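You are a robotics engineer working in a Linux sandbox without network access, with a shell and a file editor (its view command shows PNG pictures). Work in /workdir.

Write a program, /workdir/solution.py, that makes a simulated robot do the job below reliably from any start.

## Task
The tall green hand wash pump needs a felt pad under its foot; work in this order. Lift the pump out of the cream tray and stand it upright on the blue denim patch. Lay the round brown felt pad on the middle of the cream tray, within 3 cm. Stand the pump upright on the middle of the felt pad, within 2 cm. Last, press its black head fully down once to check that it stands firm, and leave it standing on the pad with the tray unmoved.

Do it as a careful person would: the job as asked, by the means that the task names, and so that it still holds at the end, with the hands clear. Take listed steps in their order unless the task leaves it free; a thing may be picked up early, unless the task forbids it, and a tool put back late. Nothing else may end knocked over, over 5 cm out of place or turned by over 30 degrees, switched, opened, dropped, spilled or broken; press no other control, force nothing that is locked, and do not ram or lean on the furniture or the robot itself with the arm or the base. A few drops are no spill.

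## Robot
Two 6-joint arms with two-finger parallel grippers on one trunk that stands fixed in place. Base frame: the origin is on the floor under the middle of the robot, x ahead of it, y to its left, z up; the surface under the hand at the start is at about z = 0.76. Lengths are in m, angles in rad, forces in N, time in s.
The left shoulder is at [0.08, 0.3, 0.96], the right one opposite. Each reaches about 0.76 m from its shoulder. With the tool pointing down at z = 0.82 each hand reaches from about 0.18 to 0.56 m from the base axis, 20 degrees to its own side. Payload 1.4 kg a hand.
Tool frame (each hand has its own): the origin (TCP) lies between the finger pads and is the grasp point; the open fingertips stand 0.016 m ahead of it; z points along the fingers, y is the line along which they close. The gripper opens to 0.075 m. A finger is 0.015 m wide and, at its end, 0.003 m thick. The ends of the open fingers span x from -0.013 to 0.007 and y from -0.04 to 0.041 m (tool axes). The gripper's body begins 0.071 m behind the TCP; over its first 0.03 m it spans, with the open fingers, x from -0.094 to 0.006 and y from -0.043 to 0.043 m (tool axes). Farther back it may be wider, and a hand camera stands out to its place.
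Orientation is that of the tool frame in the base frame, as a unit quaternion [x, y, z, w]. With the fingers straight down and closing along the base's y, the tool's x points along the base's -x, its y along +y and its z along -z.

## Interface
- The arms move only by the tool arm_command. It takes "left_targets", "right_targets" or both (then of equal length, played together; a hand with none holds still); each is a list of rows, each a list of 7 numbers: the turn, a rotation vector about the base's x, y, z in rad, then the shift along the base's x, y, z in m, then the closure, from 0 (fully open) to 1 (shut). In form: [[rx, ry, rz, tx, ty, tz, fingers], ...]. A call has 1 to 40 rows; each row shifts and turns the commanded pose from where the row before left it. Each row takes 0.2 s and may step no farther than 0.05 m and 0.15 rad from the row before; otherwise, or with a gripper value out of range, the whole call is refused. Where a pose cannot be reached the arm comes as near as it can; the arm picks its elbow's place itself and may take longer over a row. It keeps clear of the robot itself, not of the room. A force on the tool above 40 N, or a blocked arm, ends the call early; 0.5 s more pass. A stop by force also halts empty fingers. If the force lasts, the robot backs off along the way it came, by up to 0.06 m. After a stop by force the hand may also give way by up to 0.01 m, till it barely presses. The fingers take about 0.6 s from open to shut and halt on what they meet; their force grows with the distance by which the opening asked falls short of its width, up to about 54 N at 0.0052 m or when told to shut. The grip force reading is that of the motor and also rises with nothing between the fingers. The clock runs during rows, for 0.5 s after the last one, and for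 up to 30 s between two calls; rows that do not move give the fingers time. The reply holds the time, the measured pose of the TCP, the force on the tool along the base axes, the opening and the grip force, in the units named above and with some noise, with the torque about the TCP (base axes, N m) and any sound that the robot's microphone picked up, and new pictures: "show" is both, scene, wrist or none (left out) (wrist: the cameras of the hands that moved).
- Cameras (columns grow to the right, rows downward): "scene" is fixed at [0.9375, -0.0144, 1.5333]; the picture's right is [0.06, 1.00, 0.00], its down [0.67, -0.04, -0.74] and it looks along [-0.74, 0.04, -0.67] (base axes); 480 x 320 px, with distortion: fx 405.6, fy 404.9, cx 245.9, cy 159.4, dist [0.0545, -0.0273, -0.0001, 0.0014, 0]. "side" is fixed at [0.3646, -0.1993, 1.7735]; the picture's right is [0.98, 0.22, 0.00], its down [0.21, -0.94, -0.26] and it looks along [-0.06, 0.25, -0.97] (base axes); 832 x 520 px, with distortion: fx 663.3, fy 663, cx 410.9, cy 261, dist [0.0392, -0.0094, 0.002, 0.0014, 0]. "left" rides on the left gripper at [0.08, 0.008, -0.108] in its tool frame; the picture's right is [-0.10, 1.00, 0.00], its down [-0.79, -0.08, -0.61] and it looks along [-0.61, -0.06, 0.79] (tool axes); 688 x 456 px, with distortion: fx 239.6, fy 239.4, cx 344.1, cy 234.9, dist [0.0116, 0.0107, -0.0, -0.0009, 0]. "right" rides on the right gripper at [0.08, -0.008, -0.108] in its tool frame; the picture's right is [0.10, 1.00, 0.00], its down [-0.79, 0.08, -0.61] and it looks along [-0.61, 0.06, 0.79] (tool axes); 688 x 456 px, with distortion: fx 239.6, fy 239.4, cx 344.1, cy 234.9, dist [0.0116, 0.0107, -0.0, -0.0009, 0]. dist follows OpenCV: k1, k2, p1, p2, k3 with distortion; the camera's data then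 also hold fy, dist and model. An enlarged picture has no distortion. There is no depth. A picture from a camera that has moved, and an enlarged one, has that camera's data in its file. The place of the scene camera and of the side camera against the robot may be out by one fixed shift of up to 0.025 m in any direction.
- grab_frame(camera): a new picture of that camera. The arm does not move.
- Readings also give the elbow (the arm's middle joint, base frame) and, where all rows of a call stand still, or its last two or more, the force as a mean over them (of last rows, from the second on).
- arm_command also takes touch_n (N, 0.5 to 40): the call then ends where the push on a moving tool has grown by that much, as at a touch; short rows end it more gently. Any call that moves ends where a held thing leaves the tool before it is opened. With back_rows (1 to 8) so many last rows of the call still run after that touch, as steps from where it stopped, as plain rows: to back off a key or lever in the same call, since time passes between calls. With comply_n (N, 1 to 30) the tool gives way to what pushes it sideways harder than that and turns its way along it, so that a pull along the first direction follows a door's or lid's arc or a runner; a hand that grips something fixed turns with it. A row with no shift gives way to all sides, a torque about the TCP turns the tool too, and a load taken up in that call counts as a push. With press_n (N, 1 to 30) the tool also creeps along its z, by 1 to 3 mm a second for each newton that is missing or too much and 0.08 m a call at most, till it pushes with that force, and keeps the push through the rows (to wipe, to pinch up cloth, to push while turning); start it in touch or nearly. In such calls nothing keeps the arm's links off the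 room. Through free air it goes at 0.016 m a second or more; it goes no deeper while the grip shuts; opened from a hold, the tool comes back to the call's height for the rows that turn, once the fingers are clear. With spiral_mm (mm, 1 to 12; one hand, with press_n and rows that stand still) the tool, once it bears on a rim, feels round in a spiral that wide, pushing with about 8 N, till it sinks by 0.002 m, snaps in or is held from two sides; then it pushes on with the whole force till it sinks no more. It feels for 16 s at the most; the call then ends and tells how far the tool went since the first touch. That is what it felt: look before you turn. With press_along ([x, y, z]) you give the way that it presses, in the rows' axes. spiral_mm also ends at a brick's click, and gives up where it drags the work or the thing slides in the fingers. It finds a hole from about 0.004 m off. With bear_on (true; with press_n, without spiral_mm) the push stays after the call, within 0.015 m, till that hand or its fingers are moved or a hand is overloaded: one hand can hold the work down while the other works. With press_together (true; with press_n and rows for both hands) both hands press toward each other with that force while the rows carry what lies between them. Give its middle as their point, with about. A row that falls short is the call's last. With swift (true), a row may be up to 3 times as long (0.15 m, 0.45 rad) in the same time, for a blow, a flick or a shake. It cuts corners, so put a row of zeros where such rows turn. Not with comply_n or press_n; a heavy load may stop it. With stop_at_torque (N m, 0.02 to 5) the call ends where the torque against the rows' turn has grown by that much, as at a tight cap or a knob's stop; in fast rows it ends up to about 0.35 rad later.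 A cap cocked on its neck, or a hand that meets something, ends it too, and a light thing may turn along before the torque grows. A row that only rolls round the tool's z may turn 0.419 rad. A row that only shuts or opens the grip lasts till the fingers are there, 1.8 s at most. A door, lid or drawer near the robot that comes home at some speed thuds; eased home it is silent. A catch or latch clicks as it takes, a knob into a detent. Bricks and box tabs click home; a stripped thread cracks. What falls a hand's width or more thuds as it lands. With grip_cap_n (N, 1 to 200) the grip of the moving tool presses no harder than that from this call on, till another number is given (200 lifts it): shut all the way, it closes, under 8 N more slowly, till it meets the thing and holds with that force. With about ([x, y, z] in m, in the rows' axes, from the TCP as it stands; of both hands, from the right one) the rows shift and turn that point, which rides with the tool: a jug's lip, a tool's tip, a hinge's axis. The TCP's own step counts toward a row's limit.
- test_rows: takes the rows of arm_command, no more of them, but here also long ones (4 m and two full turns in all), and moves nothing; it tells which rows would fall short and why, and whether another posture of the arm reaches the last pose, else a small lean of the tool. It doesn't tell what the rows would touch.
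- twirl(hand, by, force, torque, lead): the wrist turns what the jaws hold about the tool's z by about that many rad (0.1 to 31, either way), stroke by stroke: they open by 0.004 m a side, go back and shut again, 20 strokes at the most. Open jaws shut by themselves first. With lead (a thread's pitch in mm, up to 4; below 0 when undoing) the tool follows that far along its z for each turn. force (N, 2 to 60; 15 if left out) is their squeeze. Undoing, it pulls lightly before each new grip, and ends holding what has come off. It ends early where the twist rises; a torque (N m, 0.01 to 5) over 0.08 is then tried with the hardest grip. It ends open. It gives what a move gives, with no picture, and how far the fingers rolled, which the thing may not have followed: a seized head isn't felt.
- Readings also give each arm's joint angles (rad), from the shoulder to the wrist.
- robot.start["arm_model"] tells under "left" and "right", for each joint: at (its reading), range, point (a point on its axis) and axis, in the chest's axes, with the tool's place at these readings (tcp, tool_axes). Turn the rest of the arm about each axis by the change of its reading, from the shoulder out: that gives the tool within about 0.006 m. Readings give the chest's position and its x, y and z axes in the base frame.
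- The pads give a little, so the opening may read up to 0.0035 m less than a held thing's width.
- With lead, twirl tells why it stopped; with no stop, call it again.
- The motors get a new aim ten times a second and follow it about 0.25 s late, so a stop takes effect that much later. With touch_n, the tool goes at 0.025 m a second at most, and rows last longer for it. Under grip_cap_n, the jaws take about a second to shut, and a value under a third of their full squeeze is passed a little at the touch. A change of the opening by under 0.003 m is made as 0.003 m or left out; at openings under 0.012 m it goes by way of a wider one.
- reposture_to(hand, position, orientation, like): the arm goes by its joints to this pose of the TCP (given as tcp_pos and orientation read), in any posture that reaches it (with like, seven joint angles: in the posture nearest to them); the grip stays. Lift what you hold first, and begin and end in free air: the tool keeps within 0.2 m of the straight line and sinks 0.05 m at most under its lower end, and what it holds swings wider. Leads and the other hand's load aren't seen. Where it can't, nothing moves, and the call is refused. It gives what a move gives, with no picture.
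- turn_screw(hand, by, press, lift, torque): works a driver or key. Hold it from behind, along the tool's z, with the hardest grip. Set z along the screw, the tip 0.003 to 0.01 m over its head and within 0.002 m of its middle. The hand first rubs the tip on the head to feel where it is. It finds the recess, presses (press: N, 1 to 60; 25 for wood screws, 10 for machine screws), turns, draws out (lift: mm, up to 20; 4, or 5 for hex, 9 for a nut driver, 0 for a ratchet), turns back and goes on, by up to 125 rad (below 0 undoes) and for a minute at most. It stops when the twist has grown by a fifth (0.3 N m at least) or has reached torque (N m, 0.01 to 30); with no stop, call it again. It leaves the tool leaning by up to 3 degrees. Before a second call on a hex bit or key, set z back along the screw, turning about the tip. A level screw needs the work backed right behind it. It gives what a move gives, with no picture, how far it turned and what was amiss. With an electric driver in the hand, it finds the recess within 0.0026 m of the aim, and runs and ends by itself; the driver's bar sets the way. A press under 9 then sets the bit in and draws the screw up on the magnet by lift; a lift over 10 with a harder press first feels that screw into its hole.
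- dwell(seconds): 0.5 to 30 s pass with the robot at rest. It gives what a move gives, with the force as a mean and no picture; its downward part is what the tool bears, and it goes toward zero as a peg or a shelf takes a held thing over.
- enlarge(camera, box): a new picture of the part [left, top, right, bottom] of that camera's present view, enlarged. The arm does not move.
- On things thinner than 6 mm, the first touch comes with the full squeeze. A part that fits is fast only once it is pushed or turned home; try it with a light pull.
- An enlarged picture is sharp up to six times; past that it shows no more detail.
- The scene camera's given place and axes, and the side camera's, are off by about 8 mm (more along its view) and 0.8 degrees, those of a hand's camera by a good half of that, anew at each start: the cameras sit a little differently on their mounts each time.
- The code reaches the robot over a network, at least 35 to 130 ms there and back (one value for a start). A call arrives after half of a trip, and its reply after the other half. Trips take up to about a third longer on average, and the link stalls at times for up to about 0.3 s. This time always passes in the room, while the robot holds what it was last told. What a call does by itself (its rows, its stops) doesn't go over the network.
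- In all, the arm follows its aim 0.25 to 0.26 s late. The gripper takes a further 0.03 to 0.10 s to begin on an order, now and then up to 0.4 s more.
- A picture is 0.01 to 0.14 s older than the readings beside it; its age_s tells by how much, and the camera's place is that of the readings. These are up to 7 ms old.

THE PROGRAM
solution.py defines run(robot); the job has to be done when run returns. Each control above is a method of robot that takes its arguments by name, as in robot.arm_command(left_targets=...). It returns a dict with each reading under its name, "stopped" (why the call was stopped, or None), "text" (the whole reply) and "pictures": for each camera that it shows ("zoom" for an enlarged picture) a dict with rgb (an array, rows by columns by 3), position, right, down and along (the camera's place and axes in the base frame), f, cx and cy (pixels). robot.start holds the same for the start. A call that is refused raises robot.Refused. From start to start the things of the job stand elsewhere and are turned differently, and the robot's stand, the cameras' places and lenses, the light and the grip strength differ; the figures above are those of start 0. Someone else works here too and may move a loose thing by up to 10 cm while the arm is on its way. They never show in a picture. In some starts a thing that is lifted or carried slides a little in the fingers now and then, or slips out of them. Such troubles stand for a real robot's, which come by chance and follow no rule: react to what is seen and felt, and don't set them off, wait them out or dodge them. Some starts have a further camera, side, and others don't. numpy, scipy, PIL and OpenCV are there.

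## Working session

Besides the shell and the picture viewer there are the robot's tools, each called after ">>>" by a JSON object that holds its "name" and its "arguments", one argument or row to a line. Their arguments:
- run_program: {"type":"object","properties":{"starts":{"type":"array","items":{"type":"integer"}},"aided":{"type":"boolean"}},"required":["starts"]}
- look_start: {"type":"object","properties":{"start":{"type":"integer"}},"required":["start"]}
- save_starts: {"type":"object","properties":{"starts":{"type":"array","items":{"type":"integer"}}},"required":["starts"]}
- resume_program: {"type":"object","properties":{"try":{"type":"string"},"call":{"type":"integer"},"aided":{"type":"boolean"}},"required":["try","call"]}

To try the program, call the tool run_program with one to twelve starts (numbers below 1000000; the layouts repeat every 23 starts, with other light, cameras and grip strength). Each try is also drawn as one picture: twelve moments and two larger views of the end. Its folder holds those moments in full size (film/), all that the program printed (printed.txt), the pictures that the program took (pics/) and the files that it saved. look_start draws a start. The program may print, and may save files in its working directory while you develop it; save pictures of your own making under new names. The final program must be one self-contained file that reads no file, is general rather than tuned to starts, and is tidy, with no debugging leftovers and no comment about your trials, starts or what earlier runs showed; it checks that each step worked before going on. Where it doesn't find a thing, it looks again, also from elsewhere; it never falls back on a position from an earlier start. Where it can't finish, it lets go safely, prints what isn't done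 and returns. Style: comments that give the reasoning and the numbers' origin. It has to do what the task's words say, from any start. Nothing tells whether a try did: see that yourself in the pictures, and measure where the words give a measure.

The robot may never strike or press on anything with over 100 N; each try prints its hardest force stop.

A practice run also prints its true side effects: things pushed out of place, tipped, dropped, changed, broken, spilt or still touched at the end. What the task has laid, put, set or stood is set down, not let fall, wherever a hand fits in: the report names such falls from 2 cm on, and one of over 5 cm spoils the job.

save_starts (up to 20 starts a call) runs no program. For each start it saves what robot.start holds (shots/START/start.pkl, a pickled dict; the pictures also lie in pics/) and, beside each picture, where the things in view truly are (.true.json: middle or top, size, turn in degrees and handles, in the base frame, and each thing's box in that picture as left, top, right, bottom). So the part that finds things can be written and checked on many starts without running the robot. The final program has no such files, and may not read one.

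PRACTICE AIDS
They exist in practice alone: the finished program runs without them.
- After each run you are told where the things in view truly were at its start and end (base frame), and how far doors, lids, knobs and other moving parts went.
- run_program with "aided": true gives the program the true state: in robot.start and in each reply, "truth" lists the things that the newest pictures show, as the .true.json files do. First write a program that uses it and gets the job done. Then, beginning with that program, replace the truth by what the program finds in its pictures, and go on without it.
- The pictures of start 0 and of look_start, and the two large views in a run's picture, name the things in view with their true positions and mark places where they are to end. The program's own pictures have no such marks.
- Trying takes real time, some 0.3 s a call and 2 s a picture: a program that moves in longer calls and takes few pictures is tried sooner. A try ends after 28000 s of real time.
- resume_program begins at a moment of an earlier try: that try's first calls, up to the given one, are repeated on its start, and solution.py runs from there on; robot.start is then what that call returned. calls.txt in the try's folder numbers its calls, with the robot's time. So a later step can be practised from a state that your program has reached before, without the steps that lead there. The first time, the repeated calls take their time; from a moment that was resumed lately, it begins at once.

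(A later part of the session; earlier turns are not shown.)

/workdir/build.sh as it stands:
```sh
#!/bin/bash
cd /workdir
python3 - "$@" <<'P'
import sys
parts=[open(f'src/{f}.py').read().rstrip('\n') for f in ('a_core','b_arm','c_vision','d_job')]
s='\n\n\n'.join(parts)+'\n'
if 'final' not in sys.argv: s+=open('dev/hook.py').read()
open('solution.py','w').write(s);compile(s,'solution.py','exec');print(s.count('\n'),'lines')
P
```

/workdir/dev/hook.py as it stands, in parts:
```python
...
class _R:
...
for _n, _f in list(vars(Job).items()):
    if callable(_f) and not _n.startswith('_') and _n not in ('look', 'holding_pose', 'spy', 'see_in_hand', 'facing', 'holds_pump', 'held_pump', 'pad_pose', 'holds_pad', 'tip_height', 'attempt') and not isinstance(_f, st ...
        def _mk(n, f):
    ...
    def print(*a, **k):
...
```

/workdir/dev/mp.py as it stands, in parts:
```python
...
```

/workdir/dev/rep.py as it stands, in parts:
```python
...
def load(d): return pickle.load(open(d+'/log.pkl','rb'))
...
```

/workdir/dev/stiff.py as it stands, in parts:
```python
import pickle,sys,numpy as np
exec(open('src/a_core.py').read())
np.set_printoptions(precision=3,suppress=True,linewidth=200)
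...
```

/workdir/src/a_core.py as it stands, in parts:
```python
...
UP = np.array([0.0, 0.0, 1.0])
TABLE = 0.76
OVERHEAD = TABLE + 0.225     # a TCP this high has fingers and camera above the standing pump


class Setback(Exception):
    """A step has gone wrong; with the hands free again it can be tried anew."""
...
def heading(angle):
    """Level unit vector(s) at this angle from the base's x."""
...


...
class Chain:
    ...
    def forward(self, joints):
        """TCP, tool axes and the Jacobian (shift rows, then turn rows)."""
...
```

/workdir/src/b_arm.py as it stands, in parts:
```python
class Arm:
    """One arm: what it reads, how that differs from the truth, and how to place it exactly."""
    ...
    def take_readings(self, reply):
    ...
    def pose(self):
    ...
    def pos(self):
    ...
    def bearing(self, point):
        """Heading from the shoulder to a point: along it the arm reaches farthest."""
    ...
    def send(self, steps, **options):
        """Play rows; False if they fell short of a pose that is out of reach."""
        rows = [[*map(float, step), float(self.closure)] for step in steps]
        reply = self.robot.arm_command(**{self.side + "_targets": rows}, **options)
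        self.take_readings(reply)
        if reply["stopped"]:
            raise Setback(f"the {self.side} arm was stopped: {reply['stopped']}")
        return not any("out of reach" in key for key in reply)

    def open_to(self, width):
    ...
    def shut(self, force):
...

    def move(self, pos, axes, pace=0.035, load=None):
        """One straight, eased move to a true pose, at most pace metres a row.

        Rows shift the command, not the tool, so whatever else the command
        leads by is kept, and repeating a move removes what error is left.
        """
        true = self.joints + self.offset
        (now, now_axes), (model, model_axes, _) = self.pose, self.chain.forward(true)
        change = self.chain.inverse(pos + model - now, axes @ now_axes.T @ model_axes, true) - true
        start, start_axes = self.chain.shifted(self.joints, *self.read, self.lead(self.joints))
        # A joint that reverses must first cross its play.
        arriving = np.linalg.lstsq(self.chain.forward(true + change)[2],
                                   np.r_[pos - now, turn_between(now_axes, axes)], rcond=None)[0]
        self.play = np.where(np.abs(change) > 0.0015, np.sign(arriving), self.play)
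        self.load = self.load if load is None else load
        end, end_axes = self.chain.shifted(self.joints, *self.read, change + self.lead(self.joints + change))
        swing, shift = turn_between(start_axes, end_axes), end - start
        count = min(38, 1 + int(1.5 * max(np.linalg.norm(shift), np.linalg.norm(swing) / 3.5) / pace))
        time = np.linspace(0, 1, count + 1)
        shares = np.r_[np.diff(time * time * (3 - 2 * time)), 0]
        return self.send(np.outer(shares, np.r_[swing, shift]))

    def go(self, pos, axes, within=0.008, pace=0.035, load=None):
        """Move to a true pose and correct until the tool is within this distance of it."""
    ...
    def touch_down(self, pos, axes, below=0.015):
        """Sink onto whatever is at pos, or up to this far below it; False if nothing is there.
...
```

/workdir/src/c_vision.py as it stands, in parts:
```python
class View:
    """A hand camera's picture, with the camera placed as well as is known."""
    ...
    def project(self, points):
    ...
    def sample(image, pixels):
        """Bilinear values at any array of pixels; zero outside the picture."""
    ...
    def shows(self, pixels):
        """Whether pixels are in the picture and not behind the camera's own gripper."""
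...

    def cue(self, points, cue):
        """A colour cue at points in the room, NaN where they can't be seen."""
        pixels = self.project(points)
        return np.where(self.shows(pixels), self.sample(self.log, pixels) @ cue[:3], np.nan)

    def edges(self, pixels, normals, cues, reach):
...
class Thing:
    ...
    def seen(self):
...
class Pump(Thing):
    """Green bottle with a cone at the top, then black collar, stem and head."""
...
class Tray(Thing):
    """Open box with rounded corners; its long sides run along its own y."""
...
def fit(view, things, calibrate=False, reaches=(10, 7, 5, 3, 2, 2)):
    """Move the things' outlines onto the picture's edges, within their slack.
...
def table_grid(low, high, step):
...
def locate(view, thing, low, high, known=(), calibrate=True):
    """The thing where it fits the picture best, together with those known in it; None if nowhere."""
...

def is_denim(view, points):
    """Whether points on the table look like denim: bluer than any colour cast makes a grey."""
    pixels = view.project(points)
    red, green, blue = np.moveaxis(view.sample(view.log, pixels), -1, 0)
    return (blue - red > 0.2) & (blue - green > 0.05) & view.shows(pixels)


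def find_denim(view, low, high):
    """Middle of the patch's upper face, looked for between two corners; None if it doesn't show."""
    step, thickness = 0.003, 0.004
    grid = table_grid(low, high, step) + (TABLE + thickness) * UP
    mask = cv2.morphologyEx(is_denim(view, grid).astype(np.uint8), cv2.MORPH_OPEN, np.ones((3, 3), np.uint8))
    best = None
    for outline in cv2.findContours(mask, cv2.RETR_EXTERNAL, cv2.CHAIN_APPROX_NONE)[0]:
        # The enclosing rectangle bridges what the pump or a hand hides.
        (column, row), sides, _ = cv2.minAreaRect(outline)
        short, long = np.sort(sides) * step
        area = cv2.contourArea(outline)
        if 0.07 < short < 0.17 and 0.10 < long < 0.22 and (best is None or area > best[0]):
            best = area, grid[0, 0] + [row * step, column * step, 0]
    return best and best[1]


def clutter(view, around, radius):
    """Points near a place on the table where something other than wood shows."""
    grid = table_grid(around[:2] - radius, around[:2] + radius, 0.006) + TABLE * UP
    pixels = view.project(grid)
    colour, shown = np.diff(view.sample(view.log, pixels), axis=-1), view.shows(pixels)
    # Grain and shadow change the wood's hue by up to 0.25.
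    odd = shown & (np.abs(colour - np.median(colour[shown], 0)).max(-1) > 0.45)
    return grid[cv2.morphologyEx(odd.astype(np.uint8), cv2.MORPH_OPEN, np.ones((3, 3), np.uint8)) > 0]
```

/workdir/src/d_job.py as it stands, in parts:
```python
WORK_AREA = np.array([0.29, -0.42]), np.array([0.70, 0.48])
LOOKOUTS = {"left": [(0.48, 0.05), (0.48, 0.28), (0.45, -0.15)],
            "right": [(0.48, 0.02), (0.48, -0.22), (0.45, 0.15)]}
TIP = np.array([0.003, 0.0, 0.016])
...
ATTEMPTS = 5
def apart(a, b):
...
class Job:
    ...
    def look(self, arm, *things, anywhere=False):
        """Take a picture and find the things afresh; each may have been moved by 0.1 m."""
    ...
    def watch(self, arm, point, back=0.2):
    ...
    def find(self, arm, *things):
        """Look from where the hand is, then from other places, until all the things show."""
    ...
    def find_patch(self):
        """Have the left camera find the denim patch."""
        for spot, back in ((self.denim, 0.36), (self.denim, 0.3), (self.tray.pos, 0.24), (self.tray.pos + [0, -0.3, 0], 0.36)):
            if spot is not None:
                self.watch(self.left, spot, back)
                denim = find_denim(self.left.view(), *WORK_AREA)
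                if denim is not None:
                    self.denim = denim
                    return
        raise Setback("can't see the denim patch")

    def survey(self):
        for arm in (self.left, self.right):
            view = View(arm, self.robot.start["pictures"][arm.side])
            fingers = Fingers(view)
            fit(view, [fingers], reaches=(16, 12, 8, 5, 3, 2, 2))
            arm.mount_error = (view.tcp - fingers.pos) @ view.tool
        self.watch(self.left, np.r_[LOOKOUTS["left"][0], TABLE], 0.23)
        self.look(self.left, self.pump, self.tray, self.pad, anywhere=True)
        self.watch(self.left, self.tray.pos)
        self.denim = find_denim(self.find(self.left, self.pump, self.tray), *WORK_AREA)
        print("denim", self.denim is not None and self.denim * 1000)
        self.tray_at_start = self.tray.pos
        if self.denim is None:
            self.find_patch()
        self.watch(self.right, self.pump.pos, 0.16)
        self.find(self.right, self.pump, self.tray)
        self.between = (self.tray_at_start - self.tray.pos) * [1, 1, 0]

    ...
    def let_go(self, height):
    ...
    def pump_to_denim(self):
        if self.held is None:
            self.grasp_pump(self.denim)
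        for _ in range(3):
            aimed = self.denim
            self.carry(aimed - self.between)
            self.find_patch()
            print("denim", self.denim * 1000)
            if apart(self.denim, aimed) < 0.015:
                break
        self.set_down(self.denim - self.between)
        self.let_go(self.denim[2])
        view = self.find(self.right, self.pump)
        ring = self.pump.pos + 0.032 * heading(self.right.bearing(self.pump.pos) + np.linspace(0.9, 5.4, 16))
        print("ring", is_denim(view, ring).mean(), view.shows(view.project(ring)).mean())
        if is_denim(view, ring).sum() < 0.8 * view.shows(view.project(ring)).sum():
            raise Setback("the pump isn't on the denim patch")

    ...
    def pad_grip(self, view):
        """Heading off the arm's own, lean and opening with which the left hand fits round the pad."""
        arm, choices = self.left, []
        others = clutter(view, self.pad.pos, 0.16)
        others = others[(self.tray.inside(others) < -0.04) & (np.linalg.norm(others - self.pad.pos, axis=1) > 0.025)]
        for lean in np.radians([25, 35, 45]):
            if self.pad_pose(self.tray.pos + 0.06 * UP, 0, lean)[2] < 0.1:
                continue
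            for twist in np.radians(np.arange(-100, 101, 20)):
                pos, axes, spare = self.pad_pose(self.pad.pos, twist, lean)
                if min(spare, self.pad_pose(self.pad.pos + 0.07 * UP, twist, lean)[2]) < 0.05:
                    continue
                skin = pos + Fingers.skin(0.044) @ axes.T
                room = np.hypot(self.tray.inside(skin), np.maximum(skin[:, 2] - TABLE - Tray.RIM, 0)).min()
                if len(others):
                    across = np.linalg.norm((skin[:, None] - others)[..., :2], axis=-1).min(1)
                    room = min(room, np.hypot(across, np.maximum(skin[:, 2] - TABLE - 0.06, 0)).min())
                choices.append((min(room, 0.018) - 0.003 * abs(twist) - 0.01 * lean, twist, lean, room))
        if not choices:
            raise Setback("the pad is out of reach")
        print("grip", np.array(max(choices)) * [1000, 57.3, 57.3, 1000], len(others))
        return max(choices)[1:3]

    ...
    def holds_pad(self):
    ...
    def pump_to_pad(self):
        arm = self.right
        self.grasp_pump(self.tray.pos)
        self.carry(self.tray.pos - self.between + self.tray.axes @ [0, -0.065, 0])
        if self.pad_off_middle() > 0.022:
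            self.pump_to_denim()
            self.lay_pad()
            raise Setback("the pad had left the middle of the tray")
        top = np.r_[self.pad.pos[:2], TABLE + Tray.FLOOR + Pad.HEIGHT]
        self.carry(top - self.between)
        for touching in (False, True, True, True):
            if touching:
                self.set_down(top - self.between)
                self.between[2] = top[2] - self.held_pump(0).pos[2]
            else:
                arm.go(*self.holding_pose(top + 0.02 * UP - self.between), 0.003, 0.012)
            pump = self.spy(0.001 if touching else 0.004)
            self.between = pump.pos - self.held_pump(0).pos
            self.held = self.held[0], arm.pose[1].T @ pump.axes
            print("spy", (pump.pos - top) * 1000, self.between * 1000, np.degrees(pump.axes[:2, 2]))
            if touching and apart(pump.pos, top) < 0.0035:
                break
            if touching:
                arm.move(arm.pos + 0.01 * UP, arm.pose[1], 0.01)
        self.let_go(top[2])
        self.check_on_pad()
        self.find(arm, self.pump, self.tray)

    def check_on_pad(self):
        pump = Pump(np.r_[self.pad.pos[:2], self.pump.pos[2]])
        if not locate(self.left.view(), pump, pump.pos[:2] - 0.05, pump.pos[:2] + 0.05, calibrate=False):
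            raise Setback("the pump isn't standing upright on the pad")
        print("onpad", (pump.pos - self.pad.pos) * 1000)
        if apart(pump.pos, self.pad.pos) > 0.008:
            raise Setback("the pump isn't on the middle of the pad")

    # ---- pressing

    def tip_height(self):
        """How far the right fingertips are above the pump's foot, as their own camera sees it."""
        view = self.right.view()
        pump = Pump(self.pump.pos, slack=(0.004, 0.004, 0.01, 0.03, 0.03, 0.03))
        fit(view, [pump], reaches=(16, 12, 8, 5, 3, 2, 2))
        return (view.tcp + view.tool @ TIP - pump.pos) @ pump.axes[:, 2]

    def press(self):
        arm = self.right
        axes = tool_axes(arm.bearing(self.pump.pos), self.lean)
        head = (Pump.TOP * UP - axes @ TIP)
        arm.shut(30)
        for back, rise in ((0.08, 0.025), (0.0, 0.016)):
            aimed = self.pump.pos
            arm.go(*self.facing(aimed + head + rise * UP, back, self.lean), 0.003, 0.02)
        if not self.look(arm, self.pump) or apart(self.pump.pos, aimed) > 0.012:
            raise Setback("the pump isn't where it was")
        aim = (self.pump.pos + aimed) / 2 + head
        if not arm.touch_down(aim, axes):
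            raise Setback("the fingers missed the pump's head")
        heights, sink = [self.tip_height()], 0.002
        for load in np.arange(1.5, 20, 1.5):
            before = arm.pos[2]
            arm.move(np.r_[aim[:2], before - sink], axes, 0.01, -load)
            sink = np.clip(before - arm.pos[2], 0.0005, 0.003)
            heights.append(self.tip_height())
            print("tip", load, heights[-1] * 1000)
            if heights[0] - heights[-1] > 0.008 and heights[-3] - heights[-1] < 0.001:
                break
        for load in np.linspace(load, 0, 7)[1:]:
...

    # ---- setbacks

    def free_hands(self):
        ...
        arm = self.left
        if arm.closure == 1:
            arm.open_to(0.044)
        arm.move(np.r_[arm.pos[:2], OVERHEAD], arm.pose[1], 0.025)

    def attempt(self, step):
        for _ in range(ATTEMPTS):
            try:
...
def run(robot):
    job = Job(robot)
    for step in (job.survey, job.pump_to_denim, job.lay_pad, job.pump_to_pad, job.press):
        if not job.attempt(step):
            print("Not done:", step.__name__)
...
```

View /workdir/dev/m.png

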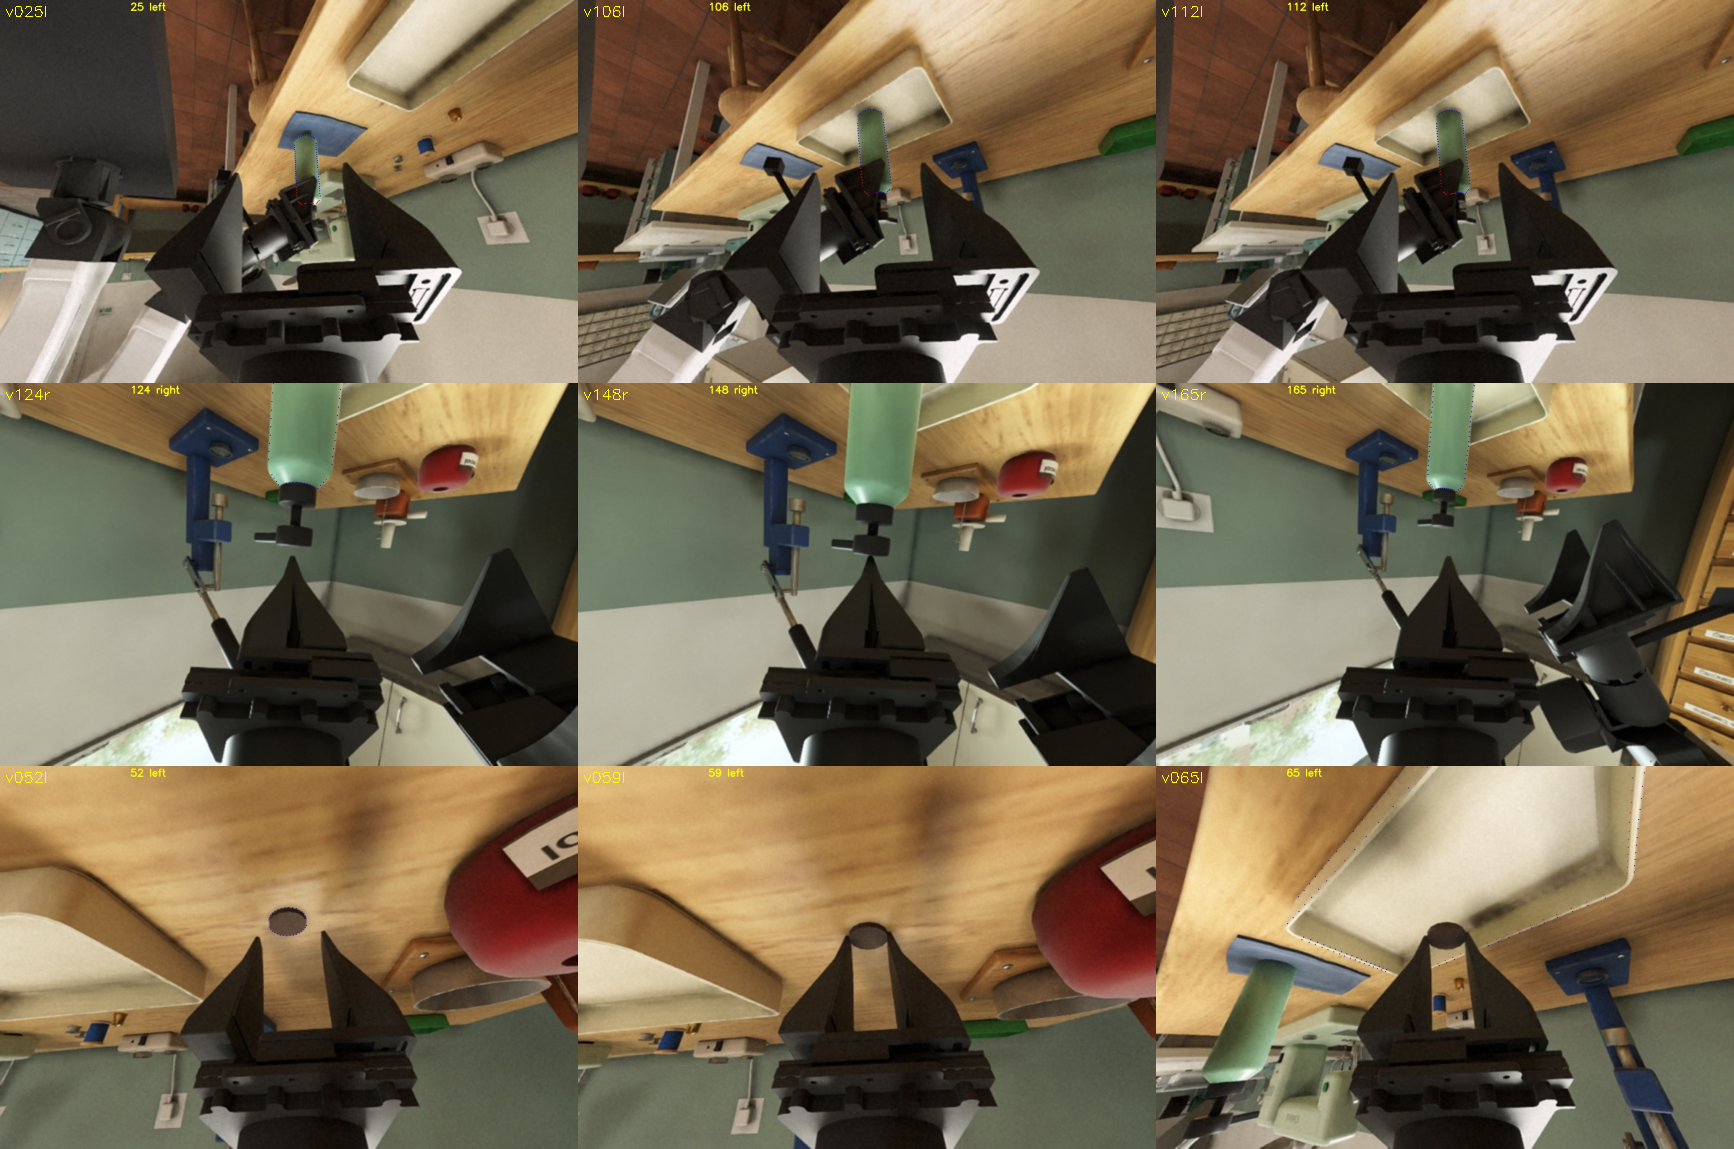

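```bash
cd /workdir/runs/006_start8; python3 ../../dev/mp.py 3 0.42 v005l.jpg v007l.jpg v009l.jpg v031l.jpg v055r.jpg ../006_start0/v005l.jpg; sed -n 1,30p trace.txt | cut -c1-150
```

```text
(766, 1734, 3)
== survey
     fit Fingers 0.95/76 [390.4 301.3 890.3] tilt [0.5 0.1] moved [-9.1 -1.8  4. ]
     fit Fingers 0.96/77 [ 391.9 -298.1  885.2] tilt [-0.6 -0.5] moved [-2.7  1.7 -0.1]
== watch
1 l mv [ 0.   0.  98.7] at [398.8 303.4 981.3] err [-0.7  0.3 -3.7] [-0.   0.6  0.1] F [-6.1  0.2 -3.8] w 74.9
2 l mv [-116.5 -135.8  -11.3] at [282.7 167.9 973. ] err [0.4 0.3 3. ] [-0.2 -0.3  0.1] F [3.2 0.2 1.4] w 74.9
3 PIC left pump [0.485, 0.1, 0.84] 0 pad [0.441, 0.301, 0.762] 0 head  -0.0 tray [0.485, 0.1, 0.777] 0 denim [0.482, -0.168, 0.763] None
     locate Pump 1.00/76 [468.5  95.8 764. ] tilt [-0.  0.] moved [-26.5  65.8   0. ] dtcp [-11.4   7.9 -12. ] [ 2.5  3.4 -0.2]
     locate Tray 0.87/82 [468.8  95.1 759.9] tilt [-0. -0.] moved [-26.2  65.1  -0.1] dtcp [-11.5   7.8 -11.9] [ 2.4  3.4 -0. ]
     locate Pad 1.00/32 [427.4 297.5 759.9] tilt [0. 0.] moved [-67.6 267.5  -0.1] dtcp [-11.7   8.3 -11.4] [ 2.5  3.4 -0.1]
== watch
4 l mv [19.   8.9  8.4] at [289.4 184.  971.8] err [-0.6 -1.1  1.8] [-0.2 -0.4 -0.2] F [-2.  -2.1 -4.7] w 74.9
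== find
5 PIC left pump [0.485, 0.1, 0.84] 0 pad [0.441, 0.301, 0.762] 0 head  -0.0 tray [0.485, 0.1, 0.777] 0 denim [0.482, -0.168, 0.763] None
     locate Pump 1.00/76 [469.9  98.4 764.3] tilt [0. 0.] moved [ 0.9  2.1 -0. ] dtcp [-0.2 -0.1  0.1] [ 0.   0.  -0.2]
     locate Tray 0.87/84 [470.2  98.4 759.8] tilt [-0. -0.] moved [ 1.3  2.6 -0. ] dtcp [-0.3 -0.   0.2] [ 0.  0. -0.]
   >> denim False
== find_patch
== watch
6 l mv [-34.4  20.2  -2. ] at [255.5 204.7 969. ] err [ 0.8  0.5 -1. ] [-0.   0.3 -0.2] F [ 1.7 -1.6  1.2] w 74.9
7 PIC left pump [0.485, 0.1, 0.84] 0 pad [0.441, 0.301, 0.762] 0 head  -0.0 tray [0.485, 0.1, 0.777] 0 denim [0.482, -0.168, 0.763] None
== watch
8 l mv [ -13.3 -127.6    1. ] at [243.2  76.8 969.3] err [ 0.9 -0.2 -0.7] [-0.1  0.1  0.3] F [-2.2  4.4 -3.6] w 74.9
9 PIC left pump [0.485, 0.1, 0.84] 0 pad [0.441, 0.301, 0.762] 0 head  -0.0 tray [0.485, 0.1, 0.777] 0 denim [0.482, -0.168, 0.763] None
== watch
10 r mv [ 0.   0.  99.7] at [ 394.3 -299.8  979.1] err [-0.3  0.  -5.9] [-0.1  1.1 -0. ] F [-5.4  0.2 -2.8] w 74.9
11 r mv [-39.  287.1  -9.1] at [354.  -13.6 973.9] err [-1.3 -0.9  3.9] [ 0.4 -0.4 -0. ] F [-0.6 -1.5  0.9] w 74.9
== find
12 PIC right pump [0.485, 0.1, 0.84] 0 pad [0.441, 0.301, 0.762] 0 head  -0.0 tray [0.485, 0.1, 0.777] 0 denim [0.482, -0.168, 0.763] None
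     locate Pump 0.99/75 [495.4 102.1 764.3] tilt [0. 0.] moved [25.4  3.2  0. ] dtcp [4.4 9.5 5. ] [ 2.9 -0.8 -0.1]
```

View /workdir/dev/m.png

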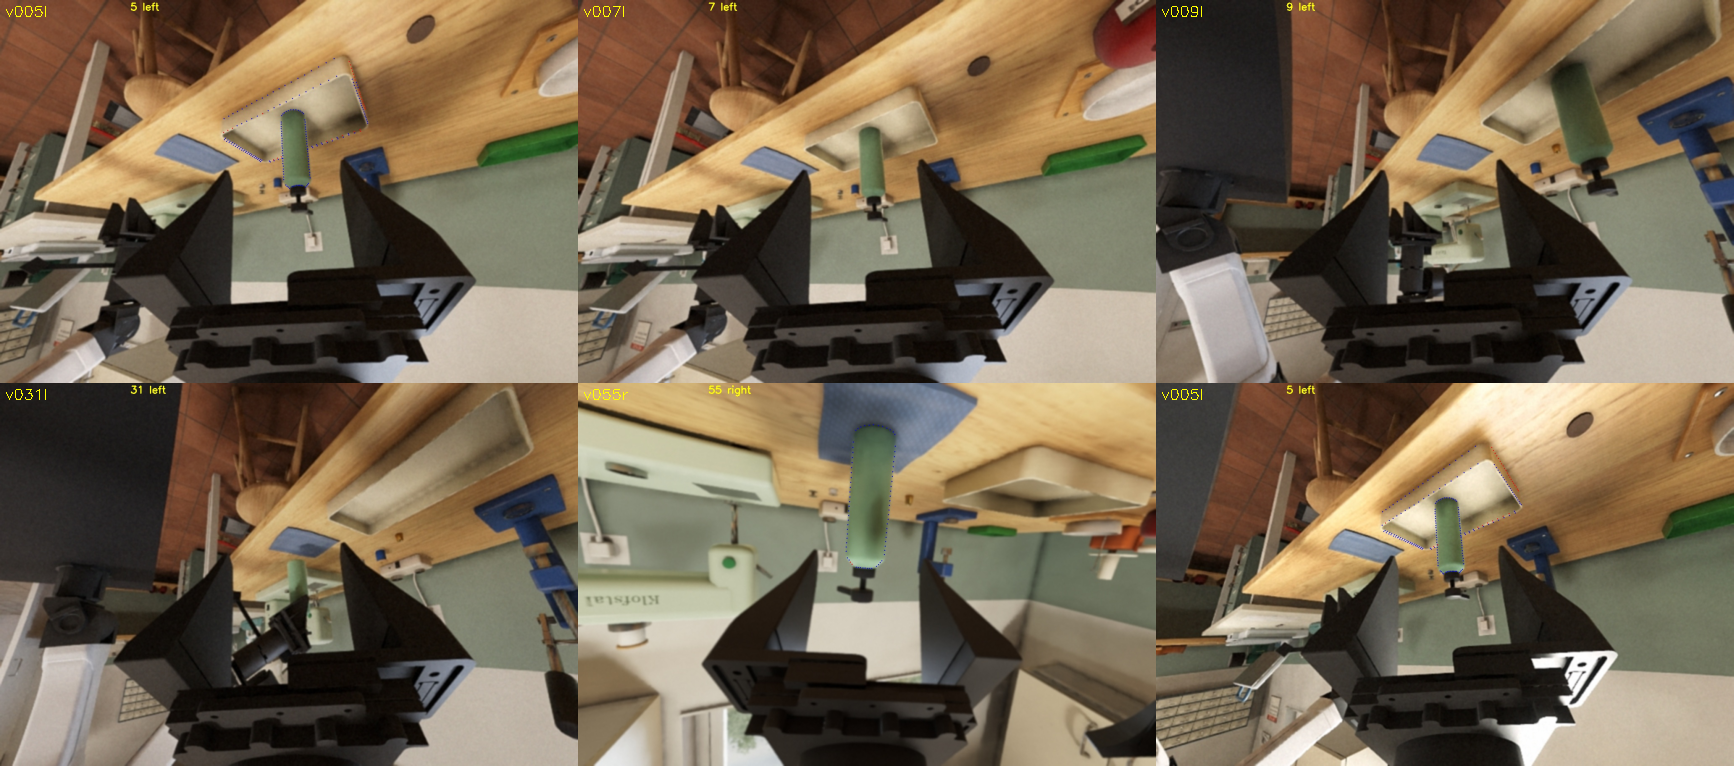

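```bash
cd /workdir/dev && cat > t7.py <<'E'
from rep import *
np.set_printoptions(precision=2)
def col(v,pts):
    px=v.project(pts);s=v.shows(px)
    if s.mean()<.5: return None
    c=np.median(v.sample(v.log,px)[s],0);return np.array([c[2]-c[0],c[2]-c[1]])
g=table_grid([-.03,-.03],[.03,.03],.005).reshape(-1,3)
W=table_grid([.29,-.42],[.7,.48],.01).reshape(-1,3)+TABLE*UP
def woodc(v):
    px=v.project(W);s=v.shows(px);c=v.sample(v.log,px)[s];return np.median(np.c_[c[:,2]-c[:,0],c[:,2]-c[:,1]],0)
rows=[]
for d in sorted(glob.glob('/workdir/runs/004_*')):
    log=pickle.load(open(d+'/log.pkl','rb'));st=log[0][2];th={t['name']:t for t in st['truth']}
    class R: start=st
    for h,idx in(('right',(5,)),('left',(13,14,23))):
        a=Arm(R,h)
        for i in idx:
            r=log[i][2];a.take_readings(r);v=View(a,r['pictures'][h]);P=np.r_[th['hand wash pump']['centre'][:2],.764]
            p=Pump(P);t=Tray(P-[0,0,.004])
            if not locate(v,p,P[:2]-.1,P[:2]+.1) or not locate(v,t,P[:2]-.1,P[:2]+.1,[p]): continue
            sh=p.pos-P;c=col(v,g+th['denim patch']['centre']+sh);w=woodc(v);tc=col(v,g*.5+P+sh+[0,.07,0])
            if c is not None: print(d[-8:],h,i,'denim',c,'rel',c-w,'tray',tc,None if tc is None else tc-w,'wood',w)
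for s in range(0,40):
    st=pickle.load(open(f'/workdir/shots/{s}/start.pkl','rb'))
    class R: start=st
    th={t['name']:t for f in glob.glob(f'/workdir/shots/{s}/pics/*.true.json') for t in (lambda j:j if isinstance(j,list) else j.get('things',[]))(__import__('json').load(open(f)))}
    v=View(Arm(R,'right'),st['pictures']['right']);px=v.project(W);c=v.sample(v.log,px)[v.shows(px)];x=np.c_[c[:,2]-c[:,0],c[:,2]-c[:,1]];w=np.median(x,0)
    top=np.median(x[x[:,0]>np.percentile(x[:,0],96)],0);rows.append(np.r_[top,top-w,w])
print(np.percentile(rows,[0,10,50,90,100],axis=0))
E
python3 t7.py
```

```text
4_start0 right 5 denim [0.6  0.28] rel [1.09 0.63] tray [-0.13 -0.14] [0.36 0.21] wood [-0.49 -0.35]
4_start0 left 14 denim [0.12 0.07] rel [0.61 0.43] tray [-0.21 -0.16] [0.27 0.2 ] wood [-0.48 -0.36]
_start13 right 5 denim [0.6  0.32] rel [1.03 0.62] tray [-0.13 -0.1 ] [0.3  0.19] wood [-0.43 -0.29]
_start13 left 14 denim [0.22 0.12] rel [0.57 0.43] tray [-0.07 -0.07] [0.28 0.23] wood [-0.35 -0.3 ]
_start13 left 23 denim [0.23 0.13] rel [0.6  0.41] tray [-0.04 -0.05] [0.33 0.23] wood [-0.38 -0.28]
_start17 right 5 denim [0.42 0.2 ] rel [1.04 0.61] tray [-0.36 -0.27] [0.26 0.15] wood [-0.62 -0.41]
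_start17 left 14 denim [0.11 0.04] rel [0.56 0.4 ] tray [-0.3  -0.24] [0.15 0.12] wood [-0.45 -0.36]
_start22 right 5 denim [0.59 0.31] rel [0.9  0.54] tray [-0.01 -0.01] [0.3  0.22] wood [-0.31 -0.23]
_start22 left 14 denim [0.13 0.08] rel [0.51 0.36] tray [-0.06 -0.06] [0.31 0.22] wood [-0.37 -0.28]
4_start8 right 5 denim [0.52 0.28] rel [1.15 0.65] tray [-0.25 -0.19] [0.39 0.18] wood [-0.63 -0.37]
[[ 0.31  0.16  0.79  0.49 -0.74 -0.45]
 [ 0.36  0.18  0.87  0.53 -0.64 -0.4 ]
 [ 0.52  0.27  1.01  0.6  -0.48 -0.33]
 [ 0.62  0.32  1.13  0.67 -0.37 -0.27]
 [ 0.68  0.36  1.17  0.67 -0.25 -0.22]]
```

```bash
cd /workdir && python3 - <<'E'
s=open('src/b_arm.py').read()
s=s.replace('''        if reply["stopped"]:
            raise''','''        if reply["stopped"]:
            self.load = 0.0     # a stop sets the command back to where the tool is
            raise''')
s=s.replace('''    def move(self, pos''','''    def hardest_push(self):
        """The most (N) that it can push down here: with the tool 0.4 rad off its command it counts as blocked."""
        jacobian = self.chain.forward(self.joints)[2]
        return 0.36 / np.linalg.norm(jacobian[3:] @ (jacobian[2] / self.STIFFNESS))

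    def move(self, pos''')
open('src/b_arm.py','w').write(s)

s=open('src/a_core.py').read()
s=s.replace("TABLE = 0.76\n","TABLE = 0.76\nWORK_AREA = np.array([0.29, -0.42]), np.array([0.70, 0.48])     # the part of the table that the hands reach\n")
open('src/a_core.py','w').write(s)

s=open('src/c_vision.py').read()
i=s.index("def is_denim");j=s.index("def find_denim")
s=s[:i]+s[j:]
s=s.replace('''    def cue(self, points, cue):
        """A colour cue at points in the room, NaN where they can't be seen."""
        pixels = self.project(points)
        return np.where(self.shows(pixels), self.sample(self.log, pixels) @ cue[:3], np.nan)
''','''    def hue(self, points):
        """log(G/R) and log(B/G) at points in the room, less the table's; zero where they are hidden.

        Most of the table is bare wood, so its median takes out the colour cast.
        """
        table, pixels = self.project(table_grid(*WORK_AREA, 0.01) + TABLE * UP), self.project(points)
        wood = np.median(np.diff(self.sample(self.log, table))[self.shows(table)], 0)
        return (np.diff(self.sample(self.log, pixels)) - wood) * self.shows(pixels)[..., None]

    def denim_at(self, points):
        # Against wood, denim has at least 0.36 more blue to green, and the cream tray at most 0.23.
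        return self.hue(points)[..., 1] > 0.3
''')
s=s.replace("def find_denim(view, low, high):","def find_denim(view):").replace('''upper face, looked for between two corners; None''','''upper face; None''')
s=s.replace("grid = table_grid(low, high, step) + (TABLE + thickness) * UP","grid = table_grid(*WORK_AREA, step) + (TABLE + thickness) * UP")
s=s.replace("is_denim(view, grid)","view.denim_at(grid)")
s=s.replace('''    pixels = view.project(grid)
    colour, shown = np.diff(view.sample(view.log, pixels), axis=-1), view.shows(pixels)
    # Grain and shadow change the wood's hue by up to 0.25.
    odd = shown & (np.abs(colour - np.median(colour[shown], 0)).max(-1) > 0.45)
''','''    odd = np.abs(view.hue(grid)).max(-1) > 0.45     # grain and shadow change the wood's hue by up to 0.25
''')
open('src/c_vision.py','w').write(s)

s=open('src/d_job.py').read()
s=s.replace('WORK_AREA = np.array([0.29, -0.42]), np.array([0.70, 0.48])\n','')
s=s.replace("find_denim(self.left.view(), *WORK_AREA)","find_denim(self.left.view())").replace("self.pump, self.tray), *WORK_AREA)","self.pump, self.tray))")
s=s.replace('''np.linspace(0.9, 5.4, 16))
        print("ring", is_denim(view, ring).mean(), view.shows(view.project(ring)).mean())
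        if is_denim(view, ring).sum() < 0.8 * view.shows(view.project(ring)).sum():''','''np.linspace(1.4, 4.9, 16))
        print("ring", view.denim_at(ring).mean(), view.shows(view.project(ring)).mean())
        if view.denim_at(ring).sum() < 0.7 * view.shows(view.project(ring)).sum():''')
i=s.index("        self.let_go(top[2])");j=s.index("    # ---- setbacks")
s=s[:i]+'''        self.let_go(top[2])
        pump = Pump(top)
        if not locate(self.left.view(), pump, top[:2] - 0.05, top[:2] + 0.05, calibrate=False):
            raise Setback("the pump isn't standing upright on the pad")
        print("onpad", (pump.pos - top) * 1000)
        if apart(pump.pos, top) > 0.008:
            raise Setback("the pump isn't on the middle of the pad")
        self.watch(arm, self.pump.pos)
        self.find(arm, self.pump)
        self.stood_at, self.pump = self.pump.pos, pump

    # ---- pressing

    def tip_height(self):
        """How far the left fingertips are above the pump's foot, as their own camera sees it."""
        view = self.left.view()
        pump = Pump(self.pump.pos, slack=(0.004, 0.004, 0.01, 0.02, 0.02, 0.02))
        fit(view, [pump])
        return (view.tcp + view.tool @ TIP - pump.pos) @ pump.axes[:, 2]

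    def touch_head(self):
        arm = self.left
        self.find(arm, self.pump)
        for lean in np.radians([35, 40, 45, 50, 60]):
            if self.tip_pose(self.pump.pos + (Pump.TOP + 0.03) * UP, 0, lean)[2] > 0.15:
                break
        arm.shut(30)
        for back, rise in ((0.06, 0.03), (0.0, 0.016)):
            aimed = self.pump.pos
            above = aimed + (Pump.TOP + rise) * UP - back * heading(arm.bearing(aimed))
            arm.go(*self.tip_pose(above, 0, lean)[:2], 0.003 + back / 20, 0.02)
            if not self.look(arm, self.pump) or apart(self.pump.pos, aimed) > 0.012:
                raise Setback("the pump isn't where it was")
        if not arm.touch_down(*self.tip_pose(self.pump.pos + Pump.TOP * UP, 0, lean)[:2]):
            raise Setback("the fingers missed the pump's head")

    def press(self):
        arm = self.left
        touch, axes = arm.pose
        heights, sink = [self.tip_height()], 0.002
        print("tip", heights[0] * 1000, arm.hardest_push())
        for load in np.linspace(0, min(arm.hardest_push(), 17), 11)[1:]:
            before, axes = arm.pose
            arm.move(np.r_[touch[:2], before[2] - sink], axes, 0.01, -load)
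            sink = np.clip(before[2] - arm.pos[2], 0.0005, 0.003)
            heights.append(self.tip_height())
            print("tip", load, heights[-1] * 1000)
            if heights[0] - heights[-1] > 0.009 and heights[-3] - heights[-1] < 0.001:
                break
        rise = (touch[2] - arm.pos[2]) / 5
        for load in np.linspace(load, 0, 6)[1:]:
            arm.move(np.r_[touch[:2], arm.pos[2] + rise], arm.pose[1], 0.012, -load)
        arm.go(touch + 0.025 * UP, axes, 0.005, 0.012)
        self.watch(arm, self.pump.pos)
        if heights[0] - heights[-1] < 0.01:
            raise Setback("the head didn't go fully down")
        self.pump.pos = self.stood_at
        if not self.look(self.right, self.pump) or apart(self.pump.pos, self.stood_at) > 0.006:
            raise Setback("the pump didn't stay on the pad")

'''+s[j:]
s=s.replace("pad_pose","tip_pose")
s=s.replace('''        if arm.closure == 1:
            arm.open_to(0.044)
        arm.move(np.r_[arm.pos[:2], OVERHEAD], arm.pose[1], 0.025)

    def attempt(self, step):
        for _ in range(ATTEMPTS):''','''        if self.holds_pad():
            arm.touch_down(*arm.pose, 0.06)
            arm.open_to(0.044)
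        arm.go(np.r_[arm.pos[:2], OVERHEAD + 0.01], arm.pose[1], 0.01, 0.025, load=0)
        arm.open_to(Arm.WIDEST)

    def attempt(self, step, times):
        for _ in range(times):''')
s=s.replace('''job.pump_to_pad, job.press):
        if not job.attempt(step):''','''job.pump_to_pad, job.touch_head, job.press):
        if not job.attempt(step, 1 if step == job.press else ATTEMPTS):''')
open('src/d_job.py','w').write(s)
E
sed -i "s/'pad_pose'/'tip_pose'/" dev/hook.py; ./build.sh
```

```text
1056 lines
```

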